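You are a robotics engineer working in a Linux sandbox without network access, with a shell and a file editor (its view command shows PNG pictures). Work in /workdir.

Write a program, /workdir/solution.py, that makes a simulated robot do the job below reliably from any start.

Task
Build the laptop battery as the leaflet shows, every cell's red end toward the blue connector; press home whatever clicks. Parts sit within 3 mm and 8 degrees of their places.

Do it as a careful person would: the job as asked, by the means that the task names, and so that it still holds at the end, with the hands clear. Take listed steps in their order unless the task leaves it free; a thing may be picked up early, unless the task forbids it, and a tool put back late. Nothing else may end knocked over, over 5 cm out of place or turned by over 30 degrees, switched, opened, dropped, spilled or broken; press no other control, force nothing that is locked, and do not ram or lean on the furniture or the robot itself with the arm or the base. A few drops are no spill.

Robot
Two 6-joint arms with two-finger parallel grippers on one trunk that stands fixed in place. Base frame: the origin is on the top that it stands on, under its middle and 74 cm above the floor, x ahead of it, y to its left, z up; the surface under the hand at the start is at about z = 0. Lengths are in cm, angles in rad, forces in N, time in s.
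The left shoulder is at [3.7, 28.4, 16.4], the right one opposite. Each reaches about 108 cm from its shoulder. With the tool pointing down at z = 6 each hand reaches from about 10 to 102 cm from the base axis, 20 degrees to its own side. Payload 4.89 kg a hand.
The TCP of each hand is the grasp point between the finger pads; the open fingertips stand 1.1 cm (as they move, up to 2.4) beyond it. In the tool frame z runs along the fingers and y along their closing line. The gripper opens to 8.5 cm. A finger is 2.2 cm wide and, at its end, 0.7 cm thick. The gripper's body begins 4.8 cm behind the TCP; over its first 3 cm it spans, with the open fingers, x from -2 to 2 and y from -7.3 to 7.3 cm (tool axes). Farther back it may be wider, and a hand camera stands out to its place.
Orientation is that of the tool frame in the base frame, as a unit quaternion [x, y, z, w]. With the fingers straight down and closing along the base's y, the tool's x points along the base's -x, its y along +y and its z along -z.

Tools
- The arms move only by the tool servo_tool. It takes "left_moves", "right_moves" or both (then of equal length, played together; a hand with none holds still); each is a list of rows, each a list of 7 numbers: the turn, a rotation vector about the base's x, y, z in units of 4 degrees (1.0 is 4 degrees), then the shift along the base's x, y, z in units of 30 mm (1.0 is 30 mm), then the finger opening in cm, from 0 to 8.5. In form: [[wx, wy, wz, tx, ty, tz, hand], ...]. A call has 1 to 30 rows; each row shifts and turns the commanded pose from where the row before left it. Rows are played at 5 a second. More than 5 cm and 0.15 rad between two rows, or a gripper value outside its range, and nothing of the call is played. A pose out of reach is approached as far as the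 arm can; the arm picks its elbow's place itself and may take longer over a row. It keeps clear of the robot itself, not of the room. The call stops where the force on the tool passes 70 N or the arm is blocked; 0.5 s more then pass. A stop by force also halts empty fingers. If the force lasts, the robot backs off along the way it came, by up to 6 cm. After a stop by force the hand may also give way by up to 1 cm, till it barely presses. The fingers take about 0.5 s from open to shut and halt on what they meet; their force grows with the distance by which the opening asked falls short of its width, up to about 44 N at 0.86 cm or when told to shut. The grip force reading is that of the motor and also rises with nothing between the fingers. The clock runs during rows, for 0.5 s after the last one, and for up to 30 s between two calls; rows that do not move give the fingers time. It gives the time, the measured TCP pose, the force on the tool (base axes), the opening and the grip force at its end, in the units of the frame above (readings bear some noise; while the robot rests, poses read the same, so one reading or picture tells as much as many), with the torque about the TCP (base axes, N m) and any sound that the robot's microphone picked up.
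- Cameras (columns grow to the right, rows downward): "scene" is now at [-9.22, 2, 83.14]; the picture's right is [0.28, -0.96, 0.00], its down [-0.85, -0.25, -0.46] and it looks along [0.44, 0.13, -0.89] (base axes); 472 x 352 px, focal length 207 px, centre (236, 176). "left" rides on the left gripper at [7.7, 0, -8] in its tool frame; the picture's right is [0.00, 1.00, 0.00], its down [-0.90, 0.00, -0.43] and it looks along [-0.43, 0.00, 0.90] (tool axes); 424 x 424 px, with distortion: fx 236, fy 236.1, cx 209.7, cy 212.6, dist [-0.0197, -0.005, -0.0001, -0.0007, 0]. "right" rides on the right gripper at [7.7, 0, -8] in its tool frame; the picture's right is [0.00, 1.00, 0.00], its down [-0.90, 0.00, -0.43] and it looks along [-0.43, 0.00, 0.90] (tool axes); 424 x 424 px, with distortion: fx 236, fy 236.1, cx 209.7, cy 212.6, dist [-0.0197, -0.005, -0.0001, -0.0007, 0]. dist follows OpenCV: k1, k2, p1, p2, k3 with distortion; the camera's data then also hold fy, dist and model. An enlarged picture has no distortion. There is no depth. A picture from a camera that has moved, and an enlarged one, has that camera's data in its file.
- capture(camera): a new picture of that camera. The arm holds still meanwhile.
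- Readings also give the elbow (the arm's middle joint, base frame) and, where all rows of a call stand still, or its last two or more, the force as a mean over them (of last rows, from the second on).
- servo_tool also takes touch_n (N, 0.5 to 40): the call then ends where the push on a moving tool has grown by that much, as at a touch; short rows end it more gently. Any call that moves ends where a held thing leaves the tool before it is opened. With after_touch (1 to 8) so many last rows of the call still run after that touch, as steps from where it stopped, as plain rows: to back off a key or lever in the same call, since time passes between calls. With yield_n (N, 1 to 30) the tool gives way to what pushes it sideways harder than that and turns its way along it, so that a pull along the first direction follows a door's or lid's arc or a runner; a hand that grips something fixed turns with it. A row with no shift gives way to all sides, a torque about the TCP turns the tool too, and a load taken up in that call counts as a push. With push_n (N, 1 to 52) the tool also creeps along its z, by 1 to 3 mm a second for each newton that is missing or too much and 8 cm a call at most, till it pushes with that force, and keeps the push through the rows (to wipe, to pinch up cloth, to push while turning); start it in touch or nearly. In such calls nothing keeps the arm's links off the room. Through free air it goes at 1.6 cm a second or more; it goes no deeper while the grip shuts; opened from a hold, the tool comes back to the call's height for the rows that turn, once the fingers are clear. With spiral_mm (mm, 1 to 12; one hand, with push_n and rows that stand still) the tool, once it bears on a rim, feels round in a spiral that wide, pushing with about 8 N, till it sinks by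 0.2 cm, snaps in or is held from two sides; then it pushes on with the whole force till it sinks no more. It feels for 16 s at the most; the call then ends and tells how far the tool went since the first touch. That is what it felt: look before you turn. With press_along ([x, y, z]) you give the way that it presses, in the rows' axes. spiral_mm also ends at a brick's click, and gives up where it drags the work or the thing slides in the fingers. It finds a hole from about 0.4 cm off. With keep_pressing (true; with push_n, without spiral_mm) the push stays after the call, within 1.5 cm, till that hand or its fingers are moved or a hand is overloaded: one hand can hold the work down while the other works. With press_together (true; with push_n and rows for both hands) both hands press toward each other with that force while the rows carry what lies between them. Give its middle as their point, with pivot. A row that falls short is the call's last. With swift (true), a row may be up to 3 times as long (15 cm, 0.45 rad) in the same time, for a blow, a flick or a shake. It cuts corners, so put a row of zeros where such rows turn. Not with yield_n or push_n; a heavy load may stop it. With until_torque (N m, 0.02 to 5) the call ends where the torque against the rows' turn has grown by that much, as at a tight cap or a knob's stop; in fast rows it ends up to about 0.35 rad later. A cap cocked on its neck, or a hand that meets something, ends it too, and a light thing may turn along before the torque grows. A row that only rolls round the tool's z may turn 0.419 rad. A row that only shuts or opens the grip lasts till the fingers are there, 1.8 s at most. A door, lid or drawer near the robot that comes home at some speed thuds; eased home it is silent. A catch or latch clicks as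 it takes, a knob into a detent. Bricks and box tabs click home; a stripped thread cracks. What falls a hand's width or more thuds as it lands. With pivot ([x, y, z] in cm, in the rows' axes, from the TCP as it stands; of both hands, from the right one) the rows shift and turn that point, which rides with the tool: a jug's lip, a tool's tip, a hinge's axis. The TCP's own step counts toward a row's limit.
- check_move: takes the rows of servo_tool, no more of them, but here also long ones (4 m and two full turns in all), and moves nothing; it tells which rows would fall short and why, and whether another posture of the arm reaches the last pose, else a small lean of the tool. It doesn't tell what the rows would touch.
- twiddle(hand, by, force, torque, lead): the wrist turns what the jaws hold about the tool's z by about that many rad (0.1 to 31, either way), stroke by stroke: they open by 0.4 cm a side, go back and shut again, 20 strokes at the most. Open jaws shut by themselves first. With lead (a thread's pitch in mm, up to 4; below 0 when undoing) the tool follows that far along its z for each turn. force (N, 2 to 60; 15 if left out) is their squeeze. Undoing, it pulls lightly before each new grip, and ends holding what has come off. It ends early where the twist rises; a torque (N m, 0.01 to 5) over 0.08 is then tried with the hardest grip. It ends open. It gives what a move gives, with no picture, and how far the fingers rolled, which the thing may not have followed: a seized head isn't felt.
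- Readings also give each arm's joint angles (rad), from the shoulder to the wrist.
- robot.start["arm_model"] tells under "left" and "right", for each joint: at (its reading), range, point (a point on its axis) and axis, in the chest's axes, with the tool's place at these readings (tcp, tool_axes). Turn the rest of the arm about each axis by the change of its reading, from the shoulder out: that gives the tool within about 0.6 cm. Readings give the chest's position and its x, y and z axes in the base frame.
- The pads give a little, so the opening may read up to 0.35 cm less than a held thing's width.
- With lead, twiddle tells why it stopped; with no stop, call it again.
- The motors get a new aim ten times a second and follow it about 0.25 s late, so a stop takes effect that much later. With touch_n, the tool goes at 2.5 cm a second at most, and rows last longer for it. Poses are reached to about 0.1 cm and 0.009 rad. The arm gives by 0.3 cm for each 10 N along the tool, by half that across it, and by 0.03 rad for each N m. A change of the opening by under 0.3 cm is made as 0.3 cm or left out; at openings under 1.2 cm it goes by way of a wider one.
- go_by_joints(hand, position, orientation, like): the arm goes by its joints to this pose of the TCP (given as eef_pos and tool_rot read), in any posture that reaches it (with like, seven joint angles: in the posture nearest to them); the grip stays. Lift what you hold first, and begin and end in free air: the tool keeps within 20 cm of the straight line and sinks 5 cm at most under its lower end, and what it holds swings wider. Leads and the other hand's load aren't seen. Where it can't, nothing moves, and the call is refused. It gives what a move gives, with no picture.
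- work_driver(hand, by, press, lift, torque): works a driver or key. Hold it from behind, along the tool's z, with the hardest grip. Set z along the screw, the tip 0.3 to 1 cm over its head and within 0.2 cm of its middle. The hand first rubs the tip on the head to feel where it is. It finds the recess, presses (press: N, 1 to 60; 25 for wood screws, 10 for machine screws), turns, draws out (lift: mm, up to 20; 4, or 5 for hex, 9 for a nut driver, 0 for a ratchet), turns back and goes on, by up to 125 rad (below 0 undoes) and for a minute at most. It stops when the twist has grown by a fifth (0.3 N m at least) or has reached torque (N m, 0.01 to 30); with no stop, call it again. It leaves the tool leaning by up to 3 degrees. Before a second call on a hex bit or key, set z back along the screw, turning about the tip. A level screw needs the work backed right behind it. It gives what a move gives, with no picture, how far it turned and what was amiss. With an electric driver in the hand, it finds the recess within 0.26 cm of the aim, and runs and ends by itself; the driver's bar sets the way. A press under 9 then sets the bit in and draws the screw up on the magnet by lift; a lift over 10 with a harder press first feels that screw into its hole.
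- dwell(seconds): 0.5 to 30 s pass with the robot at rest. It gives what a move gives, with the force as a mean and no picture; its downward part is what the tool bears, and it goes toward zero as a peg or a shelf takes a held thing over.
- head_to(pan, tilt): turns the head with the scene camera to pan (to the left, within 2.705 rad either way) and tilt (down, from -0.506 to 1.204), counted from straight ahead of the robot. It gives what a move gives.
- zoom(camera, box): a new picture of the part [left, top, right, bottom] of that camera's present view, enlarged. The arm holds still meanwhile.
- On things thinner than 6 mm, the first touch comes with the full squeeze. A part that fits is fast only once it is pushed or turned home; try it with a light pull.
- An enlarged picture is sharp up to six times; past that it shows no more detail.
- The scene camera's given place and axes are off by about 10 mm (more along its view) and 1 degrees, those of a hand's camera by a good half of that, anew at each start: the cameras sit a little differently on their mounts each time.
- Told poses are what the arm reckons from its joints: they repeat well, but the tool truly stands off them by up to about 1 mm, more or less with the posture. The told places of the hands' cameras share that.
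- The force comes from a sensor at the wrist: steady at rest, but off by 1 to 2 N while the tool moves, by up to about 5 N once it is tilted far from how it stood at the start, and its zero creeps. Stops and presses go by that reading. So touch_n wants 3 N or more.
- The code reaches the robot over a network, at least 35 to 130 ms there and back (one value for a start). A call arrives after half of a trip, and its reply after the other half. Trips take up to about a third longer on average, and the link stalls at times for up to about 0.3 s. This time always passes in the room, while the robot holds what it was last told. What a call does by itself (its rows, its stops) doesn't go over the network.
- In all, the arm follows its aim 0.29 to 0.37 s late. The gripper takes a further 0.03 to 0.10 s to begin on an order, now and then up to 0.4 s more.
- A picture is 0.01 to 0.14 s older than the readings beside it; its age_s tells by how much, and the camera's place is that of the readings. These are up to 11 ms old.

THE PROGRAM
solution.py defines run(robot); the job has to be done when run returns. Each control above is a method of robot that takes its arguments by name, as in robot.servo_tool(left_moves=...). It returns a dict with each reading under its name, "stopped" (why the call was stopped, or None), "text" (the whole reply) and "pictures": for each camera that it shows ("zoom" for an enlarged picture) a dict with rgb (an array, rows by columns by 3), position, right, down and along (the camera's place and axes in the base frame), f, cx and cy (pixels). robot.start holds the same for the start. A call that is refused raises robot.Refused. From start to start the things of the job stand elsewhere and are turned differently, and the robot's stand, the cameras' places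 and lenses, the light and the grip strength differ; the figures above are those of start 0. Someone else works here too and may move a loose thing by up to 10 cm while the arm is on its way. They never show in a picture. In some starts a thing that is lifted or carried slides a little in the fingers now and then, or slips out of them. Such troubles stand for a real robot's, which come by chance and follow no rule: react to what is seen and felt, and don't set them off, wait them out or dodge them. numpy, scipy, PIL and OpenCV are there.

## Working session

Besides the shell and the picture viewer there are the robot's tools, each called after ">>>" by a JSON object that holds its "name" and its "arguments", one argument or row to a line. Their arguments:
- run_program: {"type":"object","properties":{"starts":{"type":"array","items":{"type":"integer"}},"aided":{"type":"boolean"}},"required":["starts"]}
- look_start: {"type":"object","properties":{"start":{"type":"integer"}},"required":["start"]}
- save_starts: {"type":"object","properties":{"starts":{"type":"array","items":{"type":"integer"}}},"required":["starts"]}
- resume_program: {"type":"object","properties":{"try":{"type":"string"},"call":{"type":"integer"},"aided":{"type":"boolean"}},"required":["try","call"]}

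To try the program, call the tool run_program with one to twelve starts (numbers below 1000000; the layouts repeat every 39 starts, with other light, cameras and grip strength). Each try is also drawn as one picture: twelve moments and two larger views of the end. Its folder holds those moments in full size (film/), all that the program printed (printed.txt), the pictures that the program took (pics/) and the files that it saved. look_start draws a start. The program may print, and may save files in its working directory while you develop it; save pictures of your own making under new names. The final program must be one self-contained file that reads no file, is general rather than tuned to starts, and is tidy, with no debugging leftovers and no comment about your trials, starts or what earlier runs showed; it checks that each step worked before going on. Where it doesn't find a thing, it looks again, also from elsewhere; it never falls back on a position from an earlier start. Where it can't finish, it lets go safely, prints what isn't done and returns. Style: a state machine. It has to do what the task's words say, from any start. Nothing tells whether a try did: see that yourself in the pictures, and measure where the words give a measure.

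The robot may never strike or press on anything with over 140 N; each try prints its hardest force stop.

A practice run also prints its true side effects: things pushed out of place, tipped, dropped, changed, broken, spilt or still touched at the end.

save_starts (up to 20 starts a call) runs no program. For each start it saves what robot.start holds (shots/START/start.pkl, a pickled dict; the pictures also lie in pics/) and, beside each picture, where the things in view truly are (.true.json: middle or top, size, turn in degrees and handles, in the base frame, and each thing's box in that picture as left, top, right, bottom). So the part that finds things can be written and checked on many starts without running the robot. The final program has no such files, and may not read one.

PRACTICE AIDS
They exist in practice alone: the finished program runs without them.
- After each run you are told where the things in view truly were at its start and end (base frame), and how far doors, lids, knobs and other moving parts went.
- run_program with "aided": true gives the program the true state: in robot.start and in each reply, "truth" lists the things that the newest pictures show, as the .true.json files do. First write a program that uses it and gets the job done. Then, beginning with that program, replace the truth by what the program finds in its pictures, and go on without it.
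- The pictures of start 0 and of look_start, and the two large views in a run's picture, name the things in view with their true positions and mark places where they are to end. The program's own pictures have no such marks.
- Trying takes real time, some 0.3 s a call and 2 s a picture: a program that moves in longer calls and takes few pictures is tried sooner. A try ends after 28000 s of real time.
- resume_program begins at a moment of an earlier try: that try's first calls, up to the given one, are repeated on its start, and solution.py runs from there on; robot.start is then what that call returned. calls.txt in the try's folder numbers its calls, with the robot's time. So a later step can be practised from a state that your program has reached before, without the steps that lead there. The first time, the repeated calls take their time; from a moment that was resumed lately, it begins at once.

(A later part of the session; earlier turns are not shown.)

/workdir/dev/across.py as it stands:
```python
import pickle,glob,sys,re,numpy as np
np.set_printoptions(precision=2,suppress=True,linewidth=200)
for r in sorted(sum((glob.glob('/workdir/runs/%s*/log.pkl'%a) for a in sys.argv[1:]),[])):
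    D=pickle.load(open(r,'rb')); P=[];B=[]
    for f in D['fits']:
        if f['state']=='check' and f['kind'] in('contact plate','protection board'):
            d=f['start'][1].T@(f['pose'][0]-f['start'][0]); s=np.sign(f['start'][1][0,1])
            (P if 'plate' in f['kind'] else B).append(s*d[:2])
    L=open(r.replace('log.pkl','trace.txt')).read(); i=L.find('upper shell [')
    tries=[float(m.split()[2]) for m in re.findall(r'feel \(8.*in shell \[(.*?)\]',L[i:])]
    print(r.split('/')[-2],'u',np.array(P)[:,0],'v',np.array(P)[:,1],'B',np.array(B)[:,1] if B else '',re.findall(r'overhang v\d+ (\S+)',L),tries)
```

```bash
cd /workdir && ls runs | tail -15 && grep "TILT" runs/065*/trace.txt | head -30; python3 dev/across.py 065
```

```text
064_start278
064_start279
064_start280
065_start289
065_start290
065_start291
065_start292
065_start293
065_start294
065_start295
065_start296
065_start297
065_start298
065_start299
065_start300
runs/065_start289/trace.txt:   TILT 1 0 -> 8 off 0.01 y -90.0 insert cell call 319 tool [-7.66  0.82  3.55] F [-0.2 -0.1 -0.3] 
runs/065_start289/trace.txt:   TILT 1 8 -> 4 off 0.01 y -90.0 insert cell call 320 tool [-7.66  0.82  3.55] F [ 0.  -0.1  0.1] 
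runs/065_start289/trace.txt:   TILT 2 0 -> 4 off -0.03 y -90.0 insert cell call 378 tool [-0.76  0.86  3.46] F [ 0.1 -0.3 -0.4] 
runs/065_start289/trace.txt:   TILT 2 4 -> 7 off 0.07 y -90.0 insert cell call 379 tool [-0.77  0.86  3.45] F [ 0.1 -0.3  0.2] 
runs/065_start289/trace.txt:   TILT 2 7 -> 0 off -0.04 y -90.0 insert cell call 420 tool [5.93 0.89 3.48] F [0.2 0.  0.1] 
runs/065_start289/trace.txt:   TILT 1 4 -> 2 off 0.01 y -91.0 insert cell call 495 tool [-0.94 -1.35  4.19] F [-0.3 -0.5 -0.3] 
runs/065_start289/trace.txt:   TILT 1 2 -> 0 off 0.06 y -91.0 examine connector call 630 tool [16.72 16.67 11.52] F [-0.9  0.4  0.5] 
runs/065_start290/trace.txt:   TILT 2 0 -> 6 off -0.01 y -90.0 insert cell call 329 tool [-0.84  0.85  3.51] F [ 0.6 -0.6  0.1] 
runs/065_start290/trace.txt:   TILT 2 6 -> 1 off 0.01 y -90.0 insert cell call 366 tool [6.75 0.84 3.75] F [ 0.1 -0.8 -0.5] 
runs/065_start290/trace.txt:   TILT B 0 -> 2 off -0.05 y -90.0 insert protection board call 721 tool [-1.    2.38  4.2 ] F [-0.3  0.3 -0.3] 
runs/065_start290/trace.txt:   TILT B 2 -> 0 off -0.05 y -90.0 insert protection board call 722 tool [-1.    2.39  5.16] F [ 0.   0.1 -0.7] 
runs/065_start290/trace.txt:   TILT 1 0 -> 5 off 0.04 y -89.0 insert cell clamp call 861 tool [ 7.97 -0.22  4.55] F [-0.5 -0.3  1.2] 
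runs/065_start290/trace.txt:   TILT 1 5 -> 1 off -0.07 y -89.0 insert upper shell call 930 tool [0.03 0.07 4.53] F [-0.1 -0.2  1.5] 
runs/065_start290/trace.txt:   TILT B 0 -> 4 off 0.18 y -90.0 insert upper shell call 930 tool [0.03 0.07 4.53] F [-0.1 -0.2  1.5] 
runs/065_start290/trace.txt:   TILT B 4 -> 1 off 0.08 y -90.0 insert upper shell call 931 tool [ 0.03 -0.03  4.53] F [-0.3  0.4  0.4] 
runs/065_start291/trace.txt:   TILT 1 0 -> 8 off 0.11 y -90.0 insert cell call 297 tool [-7.72  0.89  3.59] F [-0.1  0.5  0.1] 
runs/065_start291/trace.txt:   TILT 1 8 -> 4 off 0.01 y -90.0 insert cell call 298 tool [-7.72  0.89  3.59] F [-0.1  0.4  0.5] 
runs/065_start291/trace.txt:   TILT 1 4 -> 2 off 0.02 y -90.0 insert cell call 334 tool [-0.93  0.87  3.52] F [-0.4  0.4  0.7] 
runs/065_start291/trace.txt:   TILT 3 0 -> 4 off 0.01 y -90.0 insert cell call 369 tool [6.08 0.88 3.7 ] F [-0.4  0.4  0. ] 
runs/065_start291/trace.txt:   TILT 3 4 -> 6 off 0.11 y -90.0 insert cell call 370 tool [6.08 0.87 3.59] F [-0.3  0.4  0.4] 
runs/065_start291/trace.txt:   TILT 1 2 -> 0 off -0.01 y -90.0 insert cell call 407 tool [-8.18 -1.32  4.3 ] F [-0.5  0.4  0.8] 
runs/065_start291/trace.txt:   TILT 3 6 -> 0 off -0.01 y -92.0 straighten thermal fuse call 540 tool [ 8.65 -3.17  4.01] F [-2.  -0.3  0.2] 
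runs/065_start291/trace.txt:   TILT 0 0 -> 6 off -0.02 y -90.0 insert thermal fuse call 641 tool [11.12 -1.58  4.22] F [-0.7  0.3  2.1] 
runs/065_start291/trace.txt:   TILT 0 6 -> 2 off -0.11 y -90.0 straighten upper shell call 945 tool [-11.94  -3.14   4.09] F [-1.5  0.   1.1] 
runs/065_start291/trace.txt:   TILT 0 2 -> 0 off -0.01 y -90.0 straighten upper shell call 946 tool [-11.22  -3.26   4.03] F [-0.3  0.6 -0.3] 
runs/065_start292/trace.txt:   TILT 1 0 -> 2 off 0.04 y -90.0 insert cell call 405 tool [-8.09 -1.38  4.28] F [-0.3  0.5 -0.8] 
runs/065_start292/trace.txt:   TILT 1 2 -> 0 off 0.04 y -90.0 insert cell call 443 tool [-0.85 -1.3   4.22] F [ 0.1  1.  -0.3] 
runs/065_start292/trace.txt:   TILT 3 0 -> 3 off 0.13 y -90.0 insert upper shell call 916 tool [-0.09  0.03  4.15] F [-0.8  0.8  1.6] 
runs/065_start292/trace.txt:   TILT 3 3 -> 0 off 0.13 y -90.0 insert upper shell call 918 tool [-0.02 -0.04  5.65] F [-1.1  0.3 -0.6] 
runs/065_start292/trace.txt:   TILT B 0 -> 3 off 0.11 y -90.0 insert upper shell call 921 tool [-0.15 -0.02  4.76] F [-0.4 -0.1  1.9] 
065_start289 u [-0.05 -0.05 -0.05 -0.03] v [0.04 0.06 0.04 0.02] B [0.03] ['0.02', '0.04'] [1.07, 1.04, 0.12]
065_start290 u [-0.04  0.02 -0.03  0.05] v [0.04 0.06 0.01 0.06] B [0.] ['-0.05', '0.00'] [1.08, 1.07, 0.14]
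065_start291 u [-0.12 -0.04 -0.05 -0.05] v [0.08 0.06 0.04 0.06] B [0.03] ['-0.01', '0.00'] [0.11]
065_start292 u [-0.09  0.    0.01  0.05] v [0.07 0.04 0.06 0.05] B [0.11] ['0.05', '0.07'] [0.52, 1.13, 0.82, 0.91, 0.98, 1.15, 0.94, 0.09]
065_start293 u [-0.05 -0.   -0.02 -0.03] v [0.02 0.05 0.06 0.05] B [-0.03] ['-0.03', '-0.02'] [0.98, 0.57, 0.98, 0.63, 0.12]
065_start294 u [-0.02 -0.06 -0.    0.03] v [ 0.03  0.05  0.04 -0.01] B [0.29] ['0.26', '-0.01', '0.03'] [0.99, 0.64, 0.98, 0.57, 0.98, 0.22, 1.24, 0.23, 1.23, 0.66, 0.13]
065_start295 u [-0.1   0.01 -0.06  0.03] v [0.06 0.06 0.08 0.04] B [0.25] ['0.23', '-0.02', '0.20', '-0.02'] [0.55, 0.95, 0.87, 0.7, 0.1]
065_start296 u [ 0.09  0.02 -0.01  0.  ] v [0.06 0.04 0.06 0.04] B [0.01] ['-0.02', '0.01'] [0.16]
065_start297 u [ 0.03  0.05 -0.04  0.04] v [0.02 0.06 0.05 0.05] B [0.05] ['0.02', '0.03'] [0.96, 1.13, 1.04, 0.17]
065_start298 u [-0.07 -0.01 -0.09 -0.02] v [0.01 0.03 0.06 0.06] B [0.27] ['0.24', '-0.03', '-0.04'] [0.17]
065_start299 u [-0.09 -0.03 -0.05 -0.01] v [0.05 0.04 0.06 0.04] B [-0.02] ['-0.04', '-0.04'] [0.65, 0.14]
065_start300 u [ 0.01 -0.16 -0.01 -0.01] v [0.07 0.06 0.07 0.05] B [0.02] ['0.00', '0.00'] [0.2]
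```

```bash
cd /workdir && cat build.sh && wc -l src/*.py && cat src/g_task.py | head -700
```

```text
#!/bin/bash
cd /workdir
if [ "$1" = final ]; then cat src/*.py > solution.py; else
( cat src/*.py dev/log.py dev/trace.py; for f in "$@"; do cat $f; done ) > solution.py; fi
python3 -c "import ast;ast.parse(open('/workdir/solution.py').read())" && python3 dev/lint.py | grep -v "^attrs not"
   137 src/a_geom.py
   334 src/b_arm.py
   213 src/c_vision.py
   175 src/d_shell.py
   663 src/e_parts.py
   180 src/f_bench.py
   913 src/g_task.py
  2615 total


# ---------------------------------------------------------------- the job

HOVER = 3.5
LANE = 5.3


def viewpoint(target, distance, zenith, azimuth, off):
    """The hand whose camera sees target from that way, off degrees from the line of the fingers."""
    rotation = turn(UP, azimuth + 180) @ turn(Y, off - zenith) @ DOWN
    sight = rotation @ vec(-np.sin(np.radians(off)), 0, np.cos(np.radians(off)))
    return Pose(target - distance * sight - rotation @ CAMERA.p, rotation)


def backed_off(tool, distance):
    """The hand drawn back from a grip: upward, within the plane of the pads."""
    return tool.shifted(distance * square_to(UP, tool.R[:, 1]))


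def shut_tips(point, across):
    """The hand that stands with its shut fingertips on a point, their breadth along across."""
    return Pose(point + UP * fingertip(0), axes(across, -UP))


def handy(arm, tool):
    """Of a pose of the hand and the same with the fingers swapped, the one that the wrist rolls to more readily."""
    return min((tool, tool @ spin(UP, 180)), key=lambda pose: abs(arm.roll(pose) - arm.roll(arm.aim) / 2))


class Crew:
    """Both arms at the bench: how they get about, look at things and handle them."""

    def __init__(self, robot):
        self.arms = self.left, self.right = Arm(robot, "left"), Arm(robot, "right")
        self.bases = [Solid(Pose(arm.base * (1, 1, 0), turn(Y, 90)), (48, 15.2, 15.2), cylinder=True) for arm in self.arms]
        self.bench = None
        self.arm = self.part = self.place = None    # the arm at work, its part, and the place that is being filled

    def other(self, arm):
        return self.right if arm is self.left else self.left

    def things(self, arm, without=None):
        """What the arm has to keep clear of, the floor aside."""
        other = self.other(arm)
        hand = [] if other.station else hand_solids(other.pose, other.width)
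        return self.bench.things(self.part if arm.grip else without) + hand

    def solids(self, arm):
        return self.bench.floor() + self.things(arm)

    # getting about

    def go(self, arm, goal, opening=OPEN):
        stops = arm.route(goal, self.solids(arm), opening)
        if stops is None:
            raise Trouble("no free way for the %s arm" % arm.name)
        arm.move(*stops, opening=opening)

    def post(self, arm, middle):
        """Where a hand waits, with a view of its half of the bench."""
        return Pose((36, middle + (27 if arm is self.left else -35), 42), turn(Y, 8) @ DOWN)

    def to_post(self, arm):
        if arm.station != "post":
            self.go(arm, self.post(arm, self.bench.board.p[1]))
            arm.station = "post"

    def make_way(self, arm, target):
        """Puts the other arm where it leaves room for this one to work at target: at its post, or else overhead."""
        other = self.other(arm)
        wanted = "overhead" if other.side * (target[1] - self.bench.board.p[1]) > 14 else "post"
        if arm.station == "overhead":
            self.to_post(other)
            self.to_post(arm)
        if other.station == wanted or other.station and arm.grip:
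            return
        if other.station == "overhead":
            self.to_post(arm)
        self.to_post(other)
        if wanted == "overhead":
            self.to_post(arm)
            self.go(other, other.posed(vec(25, 14 * other.side, 62), -UP, 0))
            other.station = "overhead"

    def low_route(self, arm, goal, by_lane=False, then=()):
        """A way for the held part that keeps low, and off the shell if asked, so that little comes of it if it slips."""
        shell = self.bench.shell
        here, there = (shell.local(tool(arm.grip.held.p)) for tool in (arm.aim, goal))
        bends = []
        if by_lane and not self.bench.over_shell(arm.part_pose.p):
            lane = LANE if here[1] > 3 else -LANE
            bends = [(np.clip(here[0], -15.5, 15.5), lane), (there[0], lane)]
        ways = []
        for gap in (3.4, 4.2):
            height = max(there[2], gap + arm.grip.kind.extent((goal @ arm.grip.held).R[2]))
            over = [goal.shifted(shell.R @ (vec(u, v, height) - there)) for u, v in (*bends, there[:2])]
            ways.append([arm.aim.raised(max(0, height - here[2])), *over, goal])
        return arm.route(goal, self.solids(arm), then=then, ways=ways)

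    # looking

    def look(self, arm, target, distance=19, zenith=6, azimuth=180, leeway=180, apart=()):
        """Brings the camera to where it sees target from about that way, and from another than the views of apart do."""
        options = [(abs(swing) / 45 + (far - 1) * 5 + abs(off - zenith) / 10 + abs(steeper) / 8,
                    viewpoint(target, distance * far, zenith + steeper, azimuth + swing, off))
                   for far, swing, steeper, off in product((1, 1.4, 2), range(-150, 181, 30), (0, 14, -12), (6, 22, 38))
                   if abs(swing) <= leeway and zenith + steeper >= 0]
        solids, asked = self.solids(arm), 0
        for _, goal in sorted(options, key=lambda option: option[0]):
            eye = goal(CAMERA.p)
            alike = any(angle_between(eye - target, view.camera.p - target) < 22 for view in apart)
            if asked > 24 or alike or goal.p[0] < 12 or self.bench.hidden(eye, target):
                continue
            if arm.clearance(goal, OPEN, solids + self.bases, arm.load) > 1.2:
                asked += 1
                stops = arm.route(goal, solids)
                if stops:
                    arm.move(*stops, opening=OPEN)
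                    return True
        return False

    def sight_shell(self, arm):
        """Measures from above its ends where the shell lies now; it can slide a little between its brackets."""
        bench = self.bench
        if bench.sighted:
            return
        self.make_way(arm, bench.shell.p)
        for distance in (19, 26):
            ends = sorted(bench.shell([(-10, 0, 1), (10, 0, 1)]), key=lambda end: np.linalg.norm(end - arm.aim.p))
            views = [self.view_of_rim(arm, end, distance) for end in ends]
            bench.follow(find_board(views, bench.board))
            shell = measure_shell(views, bench.shell)
            if shell is not None:
                bench.shell = shell
                break
        else:
            print("The shell's rim doesn't show; the next place is left to be felt for.")
        bench.sighted = True

    def view_of_rim(self, arm, end, distance):
        bench = self.bench
        if not self.look(arm, end, distance, 3, bearing(-bench.board.R[:, 1]), 60):
            raise Trouble("no view of the shell")
        view = arm.snap(end, 12)
        loose = [part.kind.solid(arm.part_pose if arm.grip and part is self.part else part.pose) for part in bench.parts]
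        view.hide(bench.fitted() + loose, 0.12)
        return view

    def look_closely(self):
        """Views of the part from above and from its sides; none if the arm can't get there."""
        arm, part, kind = self.arm, self.part, self.part.kind
        twist, views = (0, 15, -15, 8, -8)[(part.failures + self.bench.misses) % 5], []
        for zenith, azimuth, leeway in [(6, 180, 180)] + [(35, side + twist, kind.leeway) for side in kind.sides(part.pose)]:
            if not self.look(arm, part.pose.p, max(19, 0.85 * kind.field), zenith, azimuth, leeway, views):
                return []
            views.append(arm.snap(part.pose.p, kind.field + (2 if part.proven else 4)))
        return views

    def find_mark(self, pose, views):
        """The pose of the fuse or the connector with its z out of the marked face, for which it looks at the ends."""
        arm, kind = self.arm, self.part.kind
        for sign in sorted((1, -1), key=lambda s: s * pose.R[0, 2]):
            if kind.orient(pose, views) is None and self.look(arm, pose.p, 19, 38, bearing(sign * pose.R[:, 2]), 30):
                views.append(arm.snap(pose.p, kind.field))
        return kind.named(pose, views)

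    def find_top(self, pose):
        """The pose of a slab that lies flat with its z toward the top edge, for which it looks at both ends face on."""
        arm, kind, uprightness = self.arm, self.part.kind, 0
        for end in kind.ends(pose):
            tilt = angle_between(end.R[:, 2], UP)
            if self.look(arm, end.p, 15, tilt, *((bearing(end.R[:, 2]), 30) if tilt > 12 else (180, 180))):
                uprightness += kind.uprightness(end, arm.snap(end.p, 4))
        return pose if uprightness >= 0 else pose @ spin(X, 180)

    def right_way_up(self, pose, views):
        """The part's pose with its z toward what is to be its top."""
        if isinstance(self.part.kind, Block):
            return self.find_mark(pose, views)
        if isinstance(self.part.kind, Slab) and abs(pose.R[2, 2]) < 0.6:
            return self.find_top(pose)
        return pose

    # taking hold and letting go

    def seat_for(self, grip):
        """Of the seat's poses that look alike, the one that suits the grip best, and what speaks against it; or None."""
        arm, bench, options = self.arm, self.bench, []
        for seat in bench.seats(self.place):
            tool = grip.tool_at(seat)
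            if arm.clearance(tool.raised(0.3), grip.width + 1, bench.floor() + bench.leaflet_solids()) > 0.2:
                room = arm.clearance(tool, grip.width, bench.fitted((PLATE,)))
                options.append((seat, abs(arm.roll(tool)) / 240 + 4 * max(0, 0.45 - room)))
        return min(options, key=lambda option: option[1], default=None)

    def make_room(self, grip, floor, things):
        """Sets how wide the fingers open for a grip, and gives the room that they then have; 0 if they have none."""
        arm = self.arm
        for slack in grip.kind.slacks:
            grip.opening = min(OPEN, grip.width + slack)
            grip.grounded = grip.flush and arm.clearance(grip.tool, grip.opening, floor + things) < 0.08
            tool = grip.tool.raised(0.3 * grip.grounded)
            if min(arm.clearance(tool, opening, floor) for opening in (grip.width, grip.opening)) < 0.05:
                continue
            room = min(arm.clearance(tool.shifted(rise * grip.way_out), grip.opening, things) for rise in (0, 1, HOVER))
            if room > 0.08:
                return min(room, 0.5) - (grip.kind.slacks[0] - slack) / 8
        return 0

    def any_room(self, grips):
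        floor, things = self.bench.floor(), self.things(self.arm, self.part) + self.bases
        return any(grip.from_above and self.make_room(grip, floor, things) for grip in grips)

    def pushes(self):
        """Pushes that bring the part to where a grip has room, the shortest first: the hand's first pose, and its way."""
        arm, bench, pose, kind = self.arm, self.bench, self.part.pose, self.part.kind
        walls = self.things(arm, self.part) + self.bases + ([] if bench.over_board(pose.p) else bench.floor()[1:])
        body, heading = pose(kind.points), bearing(pose.R[:, np.argmax(kind.size)])
        foot = vec(*pose.p[:2], body[:, 2].min() + 0.15)
        least = np.clip(min(wall.distance(body).min() for wall in walls), -0.1, 0.2) - 0.1
        for length, askew, side in product((2, 4, 5, 7, 11), (0, 6, -6, 12, -12, 22, -22), (0, 90, 180, 270)):
            axis, way = (turn(UP, heading + side + degrees) @ X for degrees in (0, askew))
            path, goal = np.linspace(0, length, 2 * length + 1)[:, None] * way, pose.shifted(length * way)
            swept = np.vstack(body + path[:, None])
            if bench.ground(goal.p + 2 * way) != bench.ground(pose.p) or any(wall.distance(swept).min() < least for wall in walls):
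                continue
            behind = foot - axis * (kind.extent(axis @ pose.R) + 1.6)
            hands = (tips for aside in (0, 0.5, -0.5, 1, -1) for tips in sorted(
                (shut_tips(behind + aside * np.cross(UP, axis), turn(UP, degrees) @ axis) for degrees in (0, 90, 180, 270)),
                key=lambda tips: abs(arm.roll(tips))))
            tips = next((tips for tips in hands if all(arm.clearance(tips.shifted(shift), 0, walls) > 0.05 for shift in path[::2])), None)
            if tips and self.any_room(kind.grips(goal, self.place)):
                yield tips, (length + 0.5) * way

    def roomy(self, grips, without):
        """Those of the grips that have room, the most natural first, each with what speaks against it."""
        arm = self.arm
        floor, things = self.bench.floor(), self.things(arm, without) + self.bases
        for cost, grip in sorted(((g.cost + abs(arm.roll(g.tool)) / 120, g) for g in grips if g.from_above), key=lambda option: option[0]):
            choice = self.seat_for(grip) if grip.purpose == "fit" and without is self.part else (None, 0)
            room = choice and self.make_room(grip, floor, things)
            if room:
                yield cost + choice[1] - 3 * room, grip

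    def plan_grip(self, grips, without, passed_over=0):
        """The best of the grips that has room and is in reach, with the way to it; or None."""
        arm, options = self.arm, self.roomy(grips, without)
        best = sorted(islice(options, 17), key=lambda option: option[0])
        first = min(passed_over, len(best) // 2)
        for _, grip in chain(best[first:], best[:first], islice(options, passed_over % 3, None, 3)):
            hover = grip.tool.shifted(HOVER * grip.way_out)
            grip.stops = arm.route(hover, self.solids(arm), grip.opening, then=[grip.tool, hover])
            if grip.stops:
                return grip
        return None

    def aim_again(self, grip):
        """Corrects the grip by a look from just above the part, which somebody may also have moved meanwhile."""
        arm, part, kind = self.arm, self.part, self.part.kind
        view = arm.snap(part.pose.p, kind.field)
        pose, support = fit(kind, part.pose, [view], vec(0.15, 0.15, 0.01, 0.1, 0.1, 3), reach=0.35)
        if support < 0.3 or pose.cm_from(part.pose) > 0.3 or kind.astray(part.pose, view):
            if part.doubted is None or part.doubted.cm_from(part.pose) > 0.2:
                part.doubted = part.pose
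                raise Trouble("the %s seems to have moved" % kind.name)
            return
        if kind.size[0] > 10:
            pose = pose.shifted(-part.pose.local(pose.p)[0] * pose.R[:, 0])
        grip.part_pose, part.pose = pose @ part.pose.inverse() @ grip.part_pose, pose

    def take(self, grip):
        """Comes down from over the part, shuts the fingers on it, and notes where it sits in them."""
        arm, kind = self.arm, grip.kind
< truncated lines 288-432 >
...f.lost = None        # where a part was last expected in vain
        self.heights = []       # how much too high the part that was put in last stands, at each point felt
        self.lean = 0.0         # of the plate that was inspected last, in degrees toward the connector
        self.overhang = 0.0     # of the protection board's top edge, toward the far side

    def run(self):
        state = "survey"
        while state != "end":
            try:
                state = getattr(self, state)()
            except self.troubles as trouble:
                print("%s: %s" % (state, trouble))
                self.setbacks += 1
                state = "end" if self.setbacks > self.SETBACKS + 4 else "leave" if self.setbacks > self.SETBACKS else "recover"
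        missing = [str(place) for place in (self.bench.places if self.bench else leaflet_steps()) if not place.filled]
        print("Not done: " + "; ".join(missing) if missing else "The battery is built.")

    # getting to know the bench

    def survey(self):
        """Finds the lower shell by the red plus signs on its floor."""
        for middle in (10, -5, 25):
            for arm in self.arms:
                arm.move(arm.aim.raised(max(0, 38 - arm.aim.p[2])), self.post(arm, middle))
            for arm, view in [(arm, arm.snap()) for arm in self.arms]:
                dark = view.blobs(view.value < 0.4 * np.percentile(view.value, 85), 1.8)
                for spot in sorted((m for m, area, _ in dark if 50 < area < 400 and 12 < m[0] < 58), key=lambda m: m[0]):
                    shell = find_crosses(arm.snap(spot, 31), 1.0 + FLOOR)[0]
                    if shell is not None:
                        self.bench = Bench(shell, self.bases)
                        return "calibrate"
        print("The lower shell is nowhere to be seen.")
        return "leave"

    def calibrate(self):
        """Finds how each camera sits on its hand, from the plus signs seen from several ways, and makes the arms agree."""
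        bench = self.bench
        near = bearing(-bench.shell.R[:, 1])
        for arm in self.arms:
            if arm.calibrated:
                continue
            self.make_way(arm, bench.shell.p)
            target, sightings, solids = bench.shell(CROSSES.mean(axis=0) - X), [], self.solids(arm)
            for swing, zenith, distance, off, aside in self.CALIBRATION_VIEWS:
                goal = viewpoint(target + aside * bench.shell.R[:, 0], distance, zenith, near + swing, off)
                stops = arm.clearance(goal, OPEN, solids) > 0.8 and arm.route(goal, solids)
                if stops:
                    arm.move(*stops, opening=OPEN)
                    view = arm.snap(target, 22)
                    sightings.append((view, find_crosses(view, bench.top + FLOOR, bench.shell)[1]))
            if sum(len(crosses) >= 4 for _, crosses in sightings) < 4:
                raise Trouble("too few views of the plus signs")
            shell, error = solve_mount(arm, sightings, bench.shell)
            if error > 0.06:
                arm.mount = Pose((0, 0, 0))
                raise Trouble("the views of the plus signs disagree")
            if self.other(arm).calibrated:
                arm.offset = bench.shell.p - shell.p
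                arm.snap()
            else:
                bench.board = bench.shell = shell
            arm.calibrated = True
        return "take_stock"

    def take_stock(self):
        """Finds the leaflet, which the arms must not touch, and the loose parts."""
        bench, arm = self.bench, self.right
        self.make_way(arm, bench.shell.p)
        for height, stations in ((27, (-8, 7)), (32, (0, 14)), (32, (-14, 0))):
            views = []
            for u in stations:
                self.go(arm, Pose(bench.board((u, 1, height)), turn(UP, bearing(bench.board.R[:, 1])) @ turn(Y, -8) @ DOWN))
                views.append(arm.snap())
                bench.take_in(arm.snap(bench.board((23, -3, 1)), 19))
            leaflet = find_leaflet(*views, leaflet_pose(bench.board((2, 17, -1)), bearing(bench.board.R[:, 0])))
            if leaflet is not None:
                bench.leaflet, bench.leaflet_width = leaflet, LEAFLET_SIZE[0] + 1
                break
        self.to_post(arm)
        for arm, u in product((self.right, self.left), (10, 37)):
            bench.take_in(arm.snap(bench.board((-arm.side * u, 3, 0)), 44))
        return "sound"

    def sound(self):
        """Touches the board beside the shell with each hand, to learn how high its fingertips really stand."""
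        bench = self.bench
        for arm in self.arms:
            self.make_way(arm, bench.shell.p)
            for u, v in ((9, -LANE), (-9, -LANE), (0, -LANE), (0, LANE)):
                tips = handy(arm, shut_tips(bench.board((u, v, 0)), bench.board.R[:, 0]))
                if arm.clearance(tips, 0, self.things(arm)) > 0.5:
                    self.go(arm, tips.raised(3), 0)
                    height = self.height_under(arm, tips)
                    arm.move(tips.raised(3), step=1.0)
                    if height < 0.45:
                        arm.trim(-height * UP)
                    if abs(height) < 0.45:
                        break
        return "choose"

    def search(self):
        """Looks round where a part was lost, then all over the bench from several places, till none of its kind is missing."""
        bench, kind = self.bench, self.place.kind
        for view in self.searching_views():
            bench.take_in(view)
            if bench.wanted(kind) <= 0:
                return "choose"
        self.place.searched = True
        if bench.rejected or bench.known(kind):
            bench.rejected = []
            return "choose"
        print("A %s is nowhere to be found." % kind.name)
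        return "leave"

    def searching_views(self):
        bench, (lost, self.lost) = self.bench, (self.lost, None)
        if lost is not None:
            arm = self.left if lost[1] - bench.board.p[1] > 13 else self.right
            self.make_way(arm, lost)
            for zenith, azimuth in ((8, 180), (30, 240), (30, 120)):
                if self.look(arm, lost, 30, zenith, azimuth):
                    yield arm.snap(lost, 28)
        for (x, height), u in product(((31, 30), (22, 24), (42, 36)), (0, 18, -18, 36, -36)):
            arm, below = self.left if u < 0 else self.right, vec(x, bench.board.p[1] - u, 0)
            self.make_way(arm, below)
            stops = arm.route(Pose(below + height * UP, turn(Y, 8) @ DOWN), self.solids(arm))
            if stops:
                arm.move(*stops, opening=OPEN)
                for ahead, aside in product((-10, 12), (-10, 10)):
                    yield arm.snap(below + (ahead, aside, 0), 28)

    # getting hold of a part

    def choose(self):
        """Takes the leaflet's next open place and a part for it."""
        bench = self.bench
        place = self.place = next((place for place in bench.places if not place.filled), None)
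        if place is None:
            return "leave"
        if place.upright:
            return "inspect_plate" if place.upright[0].kind is PLATE else "inspect_circuit"
        if place.tries == 0:
            place.snaps_before = self.left.snaps + self.right.snaps
        place.tries += 1
        if place.tries > self.TRIES:
            print("The %s could not be put in." % place)
            return "leave"
        parts = bench.known(place.kind)
        if bench.wanted(place.kind) > 0 and not (place.searched and parts):
            return "search"
        self.part = min(parts, key=lambda part: (part.failures, not bench.over_shell(part.pose.p, 3), part.pose.cm_from(bench.shell)))
        return "examine"

    def examine(self):
        """Measures the part from close by, and chooses the hand and the grip."""
        bench, part, kind = self.bench, self.part, self.part.kind
        on_left, seen = part.pose.p[1] - bench.board.p[1] > (-14 if kind is CELL else 14), False
        for self.arm in self.arms if on_left else self.arms[::-1]:
            if np.linalg.norm((part.pose.p - self.arm.base)[:2]) > SPAN:
                continue
            if not (kind is COVER and bench.over_shell(part.pose.p, 4)):
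                self.sight_shell(self.arm)
            self.make_way(self.arm, part.pose.p)
            views = self.look_closely()
            if not views:
                continue
            pose, support = kind.recognise(part, views, bench)
            if support < (0.36 if bench.over_shell(pose.p) else 0.45):
                return "miss"
            seen, self.lost = True, None
            bench.update(part, self.right_way_up(pose, views))
            bench.note_neighbours(part, views)
            if isinstance(kind, Slab) and kind is not self.place.kind:
                return "choose"
            place, seat = bench.place_of(part)
            if part.inverted:
                part.pose = (seat or part.pose) @ spin(X, 180)
            elif place and not part.pressed and kind is self.place.kind:
                place.snaps_before = self.place.snaps_before
                self.place, part.pose = place, seat
                return "press"
            fitting = kind is self.place.kind and bench.sighted
            self.grip = self.plan_grip(kind.grips(part.pose, self.place) if fitting else kind.moving_grips(part.pose), part, part.failures)
            if self.grip:
                return "clear_way" if part.failures % 6 == 4 else "pick"
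        return "clear_way" if seen or part.proven else "miss"

    def miss(self):
        """Strikes off a part that doesn't show where it was expected; a false sighting does not count as a try."""
        bench, part = self.bench, self.part
        print("The %s is not where it was expected." % part.kind.name)
        bench.strike_off(part)
        self.lost = part.pose.p if self.lost is None else self.lost
        self.place.tries -= bench.wanted(part.kind) <= 0
        return "choose"

    def clear_way(self):
        """No grip has room, or none works: takes another part first, or moves a neighbour away, or pushes this one into the open."""
        part = self.part
        part.failures += 1
        if part.kind is self.place.kind is PLATE and part.pose.cm_from(self.bench.seats(self.place)[0]) < 1.6:
            return "shove"
        if part.failures == 1 or part.kind is not self.place.kind:
            return "choose"
        neighbours = [other for other in self.bench.neighbours(part) if not (isinstance(other.kind, Slab) and other.proven)]
        if neighbours and part.failures % 2 == 0:
            self.part = min(neighbours, key=lambda other: (other.failures, other.pose.cm_from(part.pose)))
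            return "examine"
        return "nudge" if part.proven else "choose"

    def nudge(self):
        """Pushes the part along with the shut fingertips, to where there is room to take it."""
        bench, part = self.bench, self.part
        self.arm = arm = self.left if part.pose.p[1] - bench.board.p[1] > 14 else self.right
        self.make_way(arm, part.pose.p)
        for tips, way in islice(self.pushes(), 6):
            stops = arm.route(tips.raised(3), self.solids(arm), 0, then=[tips, tips.shifted(way)])
            if stops:
                arm.move(*stops, opening=0)
                bench.sighted = bench.sighted and not bench.over_shell(part.pose.p, 5)
                if arm.feel(tips.raised(-0.2), 4, fast_for=2.0) and arm.pose.p[2] > tips.p[2] + 0.2:
                    raise Trouble("the fingers met something beside the %s" % part.kind.name)
                arm.feel(arm.aim.shifted(way), 10, step=0.3)
                part.pose = part.pose.shifted(unit(way) * max(0, (arm.pose.p - tips.p) @ unit(way) - 0.5))
                part.proven = part.pressed = False
                arm.move(arm.aim.shifted(-0.4 * unit(way)), arm.aim.shifted(-0.4 * unit(way)).raised(HOVER), step=1.0)
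                break
        return "choose"

    def shove(self):
        """Pushes a plate that rides with one end on the rim back along its slot, so that it drops in."""
        self.arm = arm = self.right
        bench = self.bench
        self.make_way(arm, bench.shell.p)
        seat = bench.seats(self.place)[0]
        side = np.sign(seat.local(self.part.pose.p)[1])
        flush = seat((0.3, side * (PLATE.size[1] / 2 + PAD_HALF - 0.05), 1.15 if side > 0 else 0.3))
        tips = handy(arm, shut_tips(flush + 1.8 * side * seat.R[:, 1], seat.R[:, 1]))
        self.go(arm, tips.raised(2.5), 0)
        bench.sighted = self.part.pressed = False
        if not arm.feel(tips, 4, fast_for=1.6):
            arm.feel(tips.shifted(-1.8 * side * seat.R[:, 1]), 5)
            arm.move(arm.aim.shifted(0.5 * side * seat.R[:, 1]), step=0.3)
        arm.move(arm.aim.raised(2.5), step=0.7)
        return "choose"

    def pick(self):
        """Takes the part, from where it lies or from the other hand."""
        arm, part, grip = self.arm, self.part, self.grip
        giver = self.other(arm)
        arm.move(*grip.stops, opening=grip.opening)
        self.aim_again(grip)
        part.failures += 1
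        self.take(grip)
        part.failures -= 1
        part.pressed, arm.grip = False, grip
        if giver.grip:
            opening, giver.grip = giver.grip.opening, None
            giver.set_fingers(opening)
            giver.move(giver.aim.shifted(-2 * giver.aim.R[:, 2]), step=0.5)
            giver.move(giver.aim.shifted(-6 * giver.aim.R[:, 2]), step=1.5)
            self.to_post(giver)
        else:
            self.bench.sighted = self.bench.sighted and not self.bench.over_shell(part.pose.p, 1)
            if arm.feel(arm.aim.shifted(1.2 * grip.way_out), 18, step=0.3):
                self.let_go(arm, grip.opening)
                raise Trouble("the %s is caught" % part.kind.name)
            arm.move(arm.aim.shifted(1.8 * grip.way_out), step=1.0)
        return {"fit": "insert", "pass": "hand_over"}.get(grip.purpose, "set_aside")

    def hand_over(self):
        """Holds a slab that lay flat out to the other hand, which is to take it by its top."""
        giver, taker, bench, part, kind = self.arm, self.other(self.arm), self.bench, self.part, self.part.kind
        toward = giver.side * bench.board.R[:, 0]
        approach = turn(np.cross(toward, UP), 52) @ -UP
        solids, options = self.solids(giver) + self.bases, []
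        for (u, v), sign in product(Bench.CLEARINGS, (1, -1)):
            tool = Pose((0, 0, 0), axes(sign * bench.board.R[:, 1], approach))
            tool = tool.shifted(bench.board((u, v, 4.6)) - tool(giver.grip.held.p))
            takes = [grip.tool for grip in kind.fitting_grips(tool @ giver.grip.held, self.place) if grip.from_above]
            if giver.clearance(tool, giver.width, solids, giver.load) > 1 and any(taker.clearance(t, 6, solids) > 1.5 for t in takes):
                options.append((tool.cm_from(giver.aim) / 15 + abs(giver.roll(tool)) / 90 + abs(u - 14) / 10, tool))
```

```bash
cd /workdir && grep "TILT.*insert upper shell\|TILT.*press upper shell\|TILT.*check upper" runs/065*/trace.txt | sed 's/runs.065_start//; s/.trace.txt:  //' | cut -c1-140; cat dev/across.py
```

```text
290 TILT 1 5 -> 1 off -0.07 y -89.0 insert upper shell call 930 tool [0.03 0.07 4.53] F [-0.1 -0.2  1.5] 
290 TILT B 0 -> 4 off 0.18 y -90.0 insert upper shell call 930 tool [0.03 0.07 4.53] F [-0.1 -0.2  1.5] 
290 TILT B 4 -> 1 off 0.08 y -90.0 insert upper shell call 931 tool [ 0.03 -0.03  4.53] F [-0.3  0.4  0.4] 
292 TILT 3 0 -> 3 off 0.13 y -90.0 insert upper shell call 916 tool [-0.09  0.03  4.15] F [-0.8  0.8  1.6] 
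292 TILT 3 3 -> 0 off 0.13 y -90.0 insert upper shell call 918 tool [-0.02 -0.04  5.65] F [-1.1  0.3 -0.6] 
292 TILT B 0 -> 3 off 0.11 y -90.0 insert upper shell call 921 tool [-0.15 -0.02  4.76] F [-0.4 -0.1  1.9] 
292 TILT B 3 -> 1 off 0.01 y -90.0 insert upper shell call 922 tool [-0.11 -0.09  4.79] F [-0.4  0.3  1.7] 
292 TILT 1 0 -> 5 off 0.05 y -90.0 insert upper shell call 933 tool [-0.26  0.03  4.54] F [-0.8 -0.3  2.1] 
292 TILT 1 5 -> 2 off 0.15 y -90.0 insert upper shell call 934 tool [-0.15  0.06  4.59] F [-0.9  0.   1.1] 
292 TILT 1 2 -> 0 off 0.15 y -90.0 insert upper shell call 935 tool [0.07 0.03 5.59] F [-0.6  0.2 -0.7] 
292 TILT B 1 -> 5 off 0.11 y -90.0 insert upper shell call 943 tool [-0.12  0.    4.78] F [-0.4 -0.2  1.2] 
292 TILT B 5 -> 2 off 0.01 y -90.0 insert upper shell call 944 tool [-0.11 -0.12  4.78] F [ 0.  -0.5  0.3] 
292 TILT B 2 -> 0 off 0.01 y -90.0 insert upper shell call 945 tool [-0.1  -0.01  5.59] F [ 0.2 -0.4 -0.5] 
293 TILT 1 0 -> 2 off 0.14 y -89.0 insert upper shell call 974 tool [0.02 0.03 4.51] F [2.  0.1 1.1] 
293 TILT 3 0 -> 2 off 0.22 y -90.0 insert upper shell call 974 tool [0.02 0.03 4.51] F [2.  0.1 1.1] 
293 TILT 1 2 -> 0 off 0.14 y -89.0 insert upper shell call 975 tool [ 0.06 -0.09  5.52] F [ 1.8  0.  -0.3] 
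293 TILT 3 2 -> 0 off 0.12 y -90.0 insert upper shell call 975 tool [ 0.06 -0.09  5.52] F [ 1.8  0.  -0.3] 
294 TILT 1 0 -> 2 off -0.05 y -90.0 insert upper shell call 1010 tool [-0.05  0.08  4.48] F [0.  0.6 0.8] 
294 TILT 3 0 -> 4 off 0.03 y -90.0 insert upper shell call 1011 tool [0.07 0.09 4.5 ] F [ 0.2  0.5 -0.3] 
294 TILT 1 2 -> 0 off -0.05 y -90.0 insert upper shell call 1012 tool [ 0.12 -0.11  5.47] F [ 0.2  0.4 -1.3] 
294 TILT 3 4 -> 0 off -0.07 y -90.0 insert upper shell call 1012 tool [ 0.12 -0.11  5.47] F [ 0.2  0.4 -1.3] 
294 TILT 3 0 -> 2 off 0.03 y -90.0 insert upper shell call 1015 tool [-0.02  0.01  4.13] F [0.4 0.3 0.2] 
294 TILT 3 2 -> 0 off -0.07 y -90.0 insert upper shell call 1017 tool [-0.04  0.04  5.46] F [ 0.   0.4 -1.6] 
294 TILT 0 0 -> 2 off -0.19 y -90.0 insert upper shell call 1018 tool [-0.07  0.07  4.47] F [-0.4  0.5  1.5] 
294 TILT 0 2 -> 4 off -0.19 y -90.0 insert upper shell call 1019 tool [-0.05 -0.05  4.57] F [0.2 0.5 1.8] 
294 TILT 0 4 -> 0 off -0.09 y -90.0 insert upper shell call 1020 tool [ 0.   -0.05  5.5 ] F [ 0.1  0.7 -1.5] 
294 TILT 3 0 -> 2 off 0.03 y -90.0 insert upper shell call 1024 tool [-0.03  0.    4.06] F [-0.1  0.5  1.5] 
294 TILT 3 2 -> 0 off 0.03 y -90.0 insert upper shell call 1026 tool [ 0.   -0.03  5.47] F [ 0.   0.7 -1.3] 
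294 TILT 0 0 -> 4 off -0.19 y -90.0 insert upper shell call 1031 tool [0.01 0.11 4.47] F [0.  0.4 1.3] 
294 TILT 0 4 -> 1 off -0.09 y -90.0 insert upper shell call 1032 tool [0.09 0.   4.55] F [-0.2  0.2  2. ] 
294 TILT B 0 -> 2 off -0.04 y -90.0 insert upper shell call 1052 tool [-0.2  -0.15  4.72] F [0.3 0.6 1.4] 
294 TILT B 2 -> 0 off -0.04 y -90.0 insert upper shell call 1053 tool [-0.18 -0.19  4.76] F [0.2 0.7 1.7] 
294 TILT 0 1 -> 3 off -0.19 y -90.0 insert upper shell call 1056 tool [-0.18  0.02  4.27] F [-0.3  0.7  1.9] 
294 TILT 0 3 -> 0 off -0.09 y -90.0 insert upper shell call 1057 tool [ 0.01 -0.07  5.5 ] F [-0.1  0.6 -1.4] 
295 TILT 3 0 -> 2 off -0.02 y -90.0 insert upper shell call 1073 tool [-0.06  0.03  4.22] F [0.5 0.3 2. ] 
295 TILT 3 2 -> 0 off -0.02 y -90.0 insert upper shell call 1075 tool [ 0.02 -0.06  5.64] F [ 0.6 -0.1 -0.7] 
295 TILT 2 0 -> 2 off -0.06 y -91.0 insert upper shell call 1079 tool [0.02 0.08 4.54] F [ 0.1 -0.1  1.6] 
295 TILT 2 2 -> 0 off -0.06 y -91.0 insert upper shell call 1081 tool [-0.06  0.03  5.65] F [ 0.4 -0.6 -0.5] 
295 TILT 0 0 -> 4 off -0.04 y -92.0 insert upper shell call 1082 tool [-0.1   0.01  4.37] F [0.6 0.  1.6] 
295 TILT 0 4 -> 0 off -0.04 y -92.0 insert upper shell call 1084 tool [0.09 0.06 5.65] F [ 0.3 -0.1 -1. ] 
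297 TILT 3 2 -> 0 off -0.05 y -91.0 insert upper shell call 948 tool [-0.18  0.07  4.5 ] F [ 0.6 -0.4  1.5] 
297 TILT B 0 -> 3 off 0.04 y 90.0 insert upper shell call 952 tool [-0.11 -0.    4.63] F [1.  0.  2.1] 
297 TILT B 3 -> 0 off 0.04 y 90.0 insert upper shell call 954 tool [-0.06  0.02  5.47] F [ 0.6 -0.4 -0.1] 
299 TILT 0 0 -> 4 off -0.14 y -90.0 insert upper shell call 943 tool [-0.1   0.07  4.16] F [-0.1  1.   1.2] 
299 TILT 0 4 -> 2 off -0.04 y -90.0 insert upper shell call 944 tool [-0.02 -0.04  4.23] F [-0.2  1.2  2.3] 
299 TILT 0 2 -> 0 off -0.04 y -90.0 insert upper shell call 945 tool [ 0.09 -0.15  5.51] F [ 0.   1.5 -1. ] 
import pickle,glob,sys,re,numpy as np
np.set_printoptions(precision=2,suppress=True,linewidth=200)
for r in sorted(sum((glob.glob('/workdir/runs/%s*/log.pkl'%a) for a in sys.argv[1:]),[])):
    D=pickle.load(open(r,'rb')); P=[];B=[]
    for f in D['fits']:
        if f['state']=='check' and f['kind'] in('contact plate','protection board'):
            d=f['start'][1].T@(f['pose'][0]-f['start'][0]); s=np.sign(f['start'][1][0,1])
            (P if 'plate' in f['kind'] else B).append(s*d[:2])
    L=open(r.replace('log.pkl','trace.txt')).read(); i=L.find('upper shell [')
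    tries=[float(m.split()[2]) for m in re.findall(r'feel \(8.*in shell \[(.*?)\]',L[i:])]
    print(r.split('/')[-2],'u',np.array(P)[:,0],'v',np.array(P)[:,1],'B',np.array(B)[:,1] if B else '',re.findall(r'overhang v\d+ (\S+)',L),tries)
```

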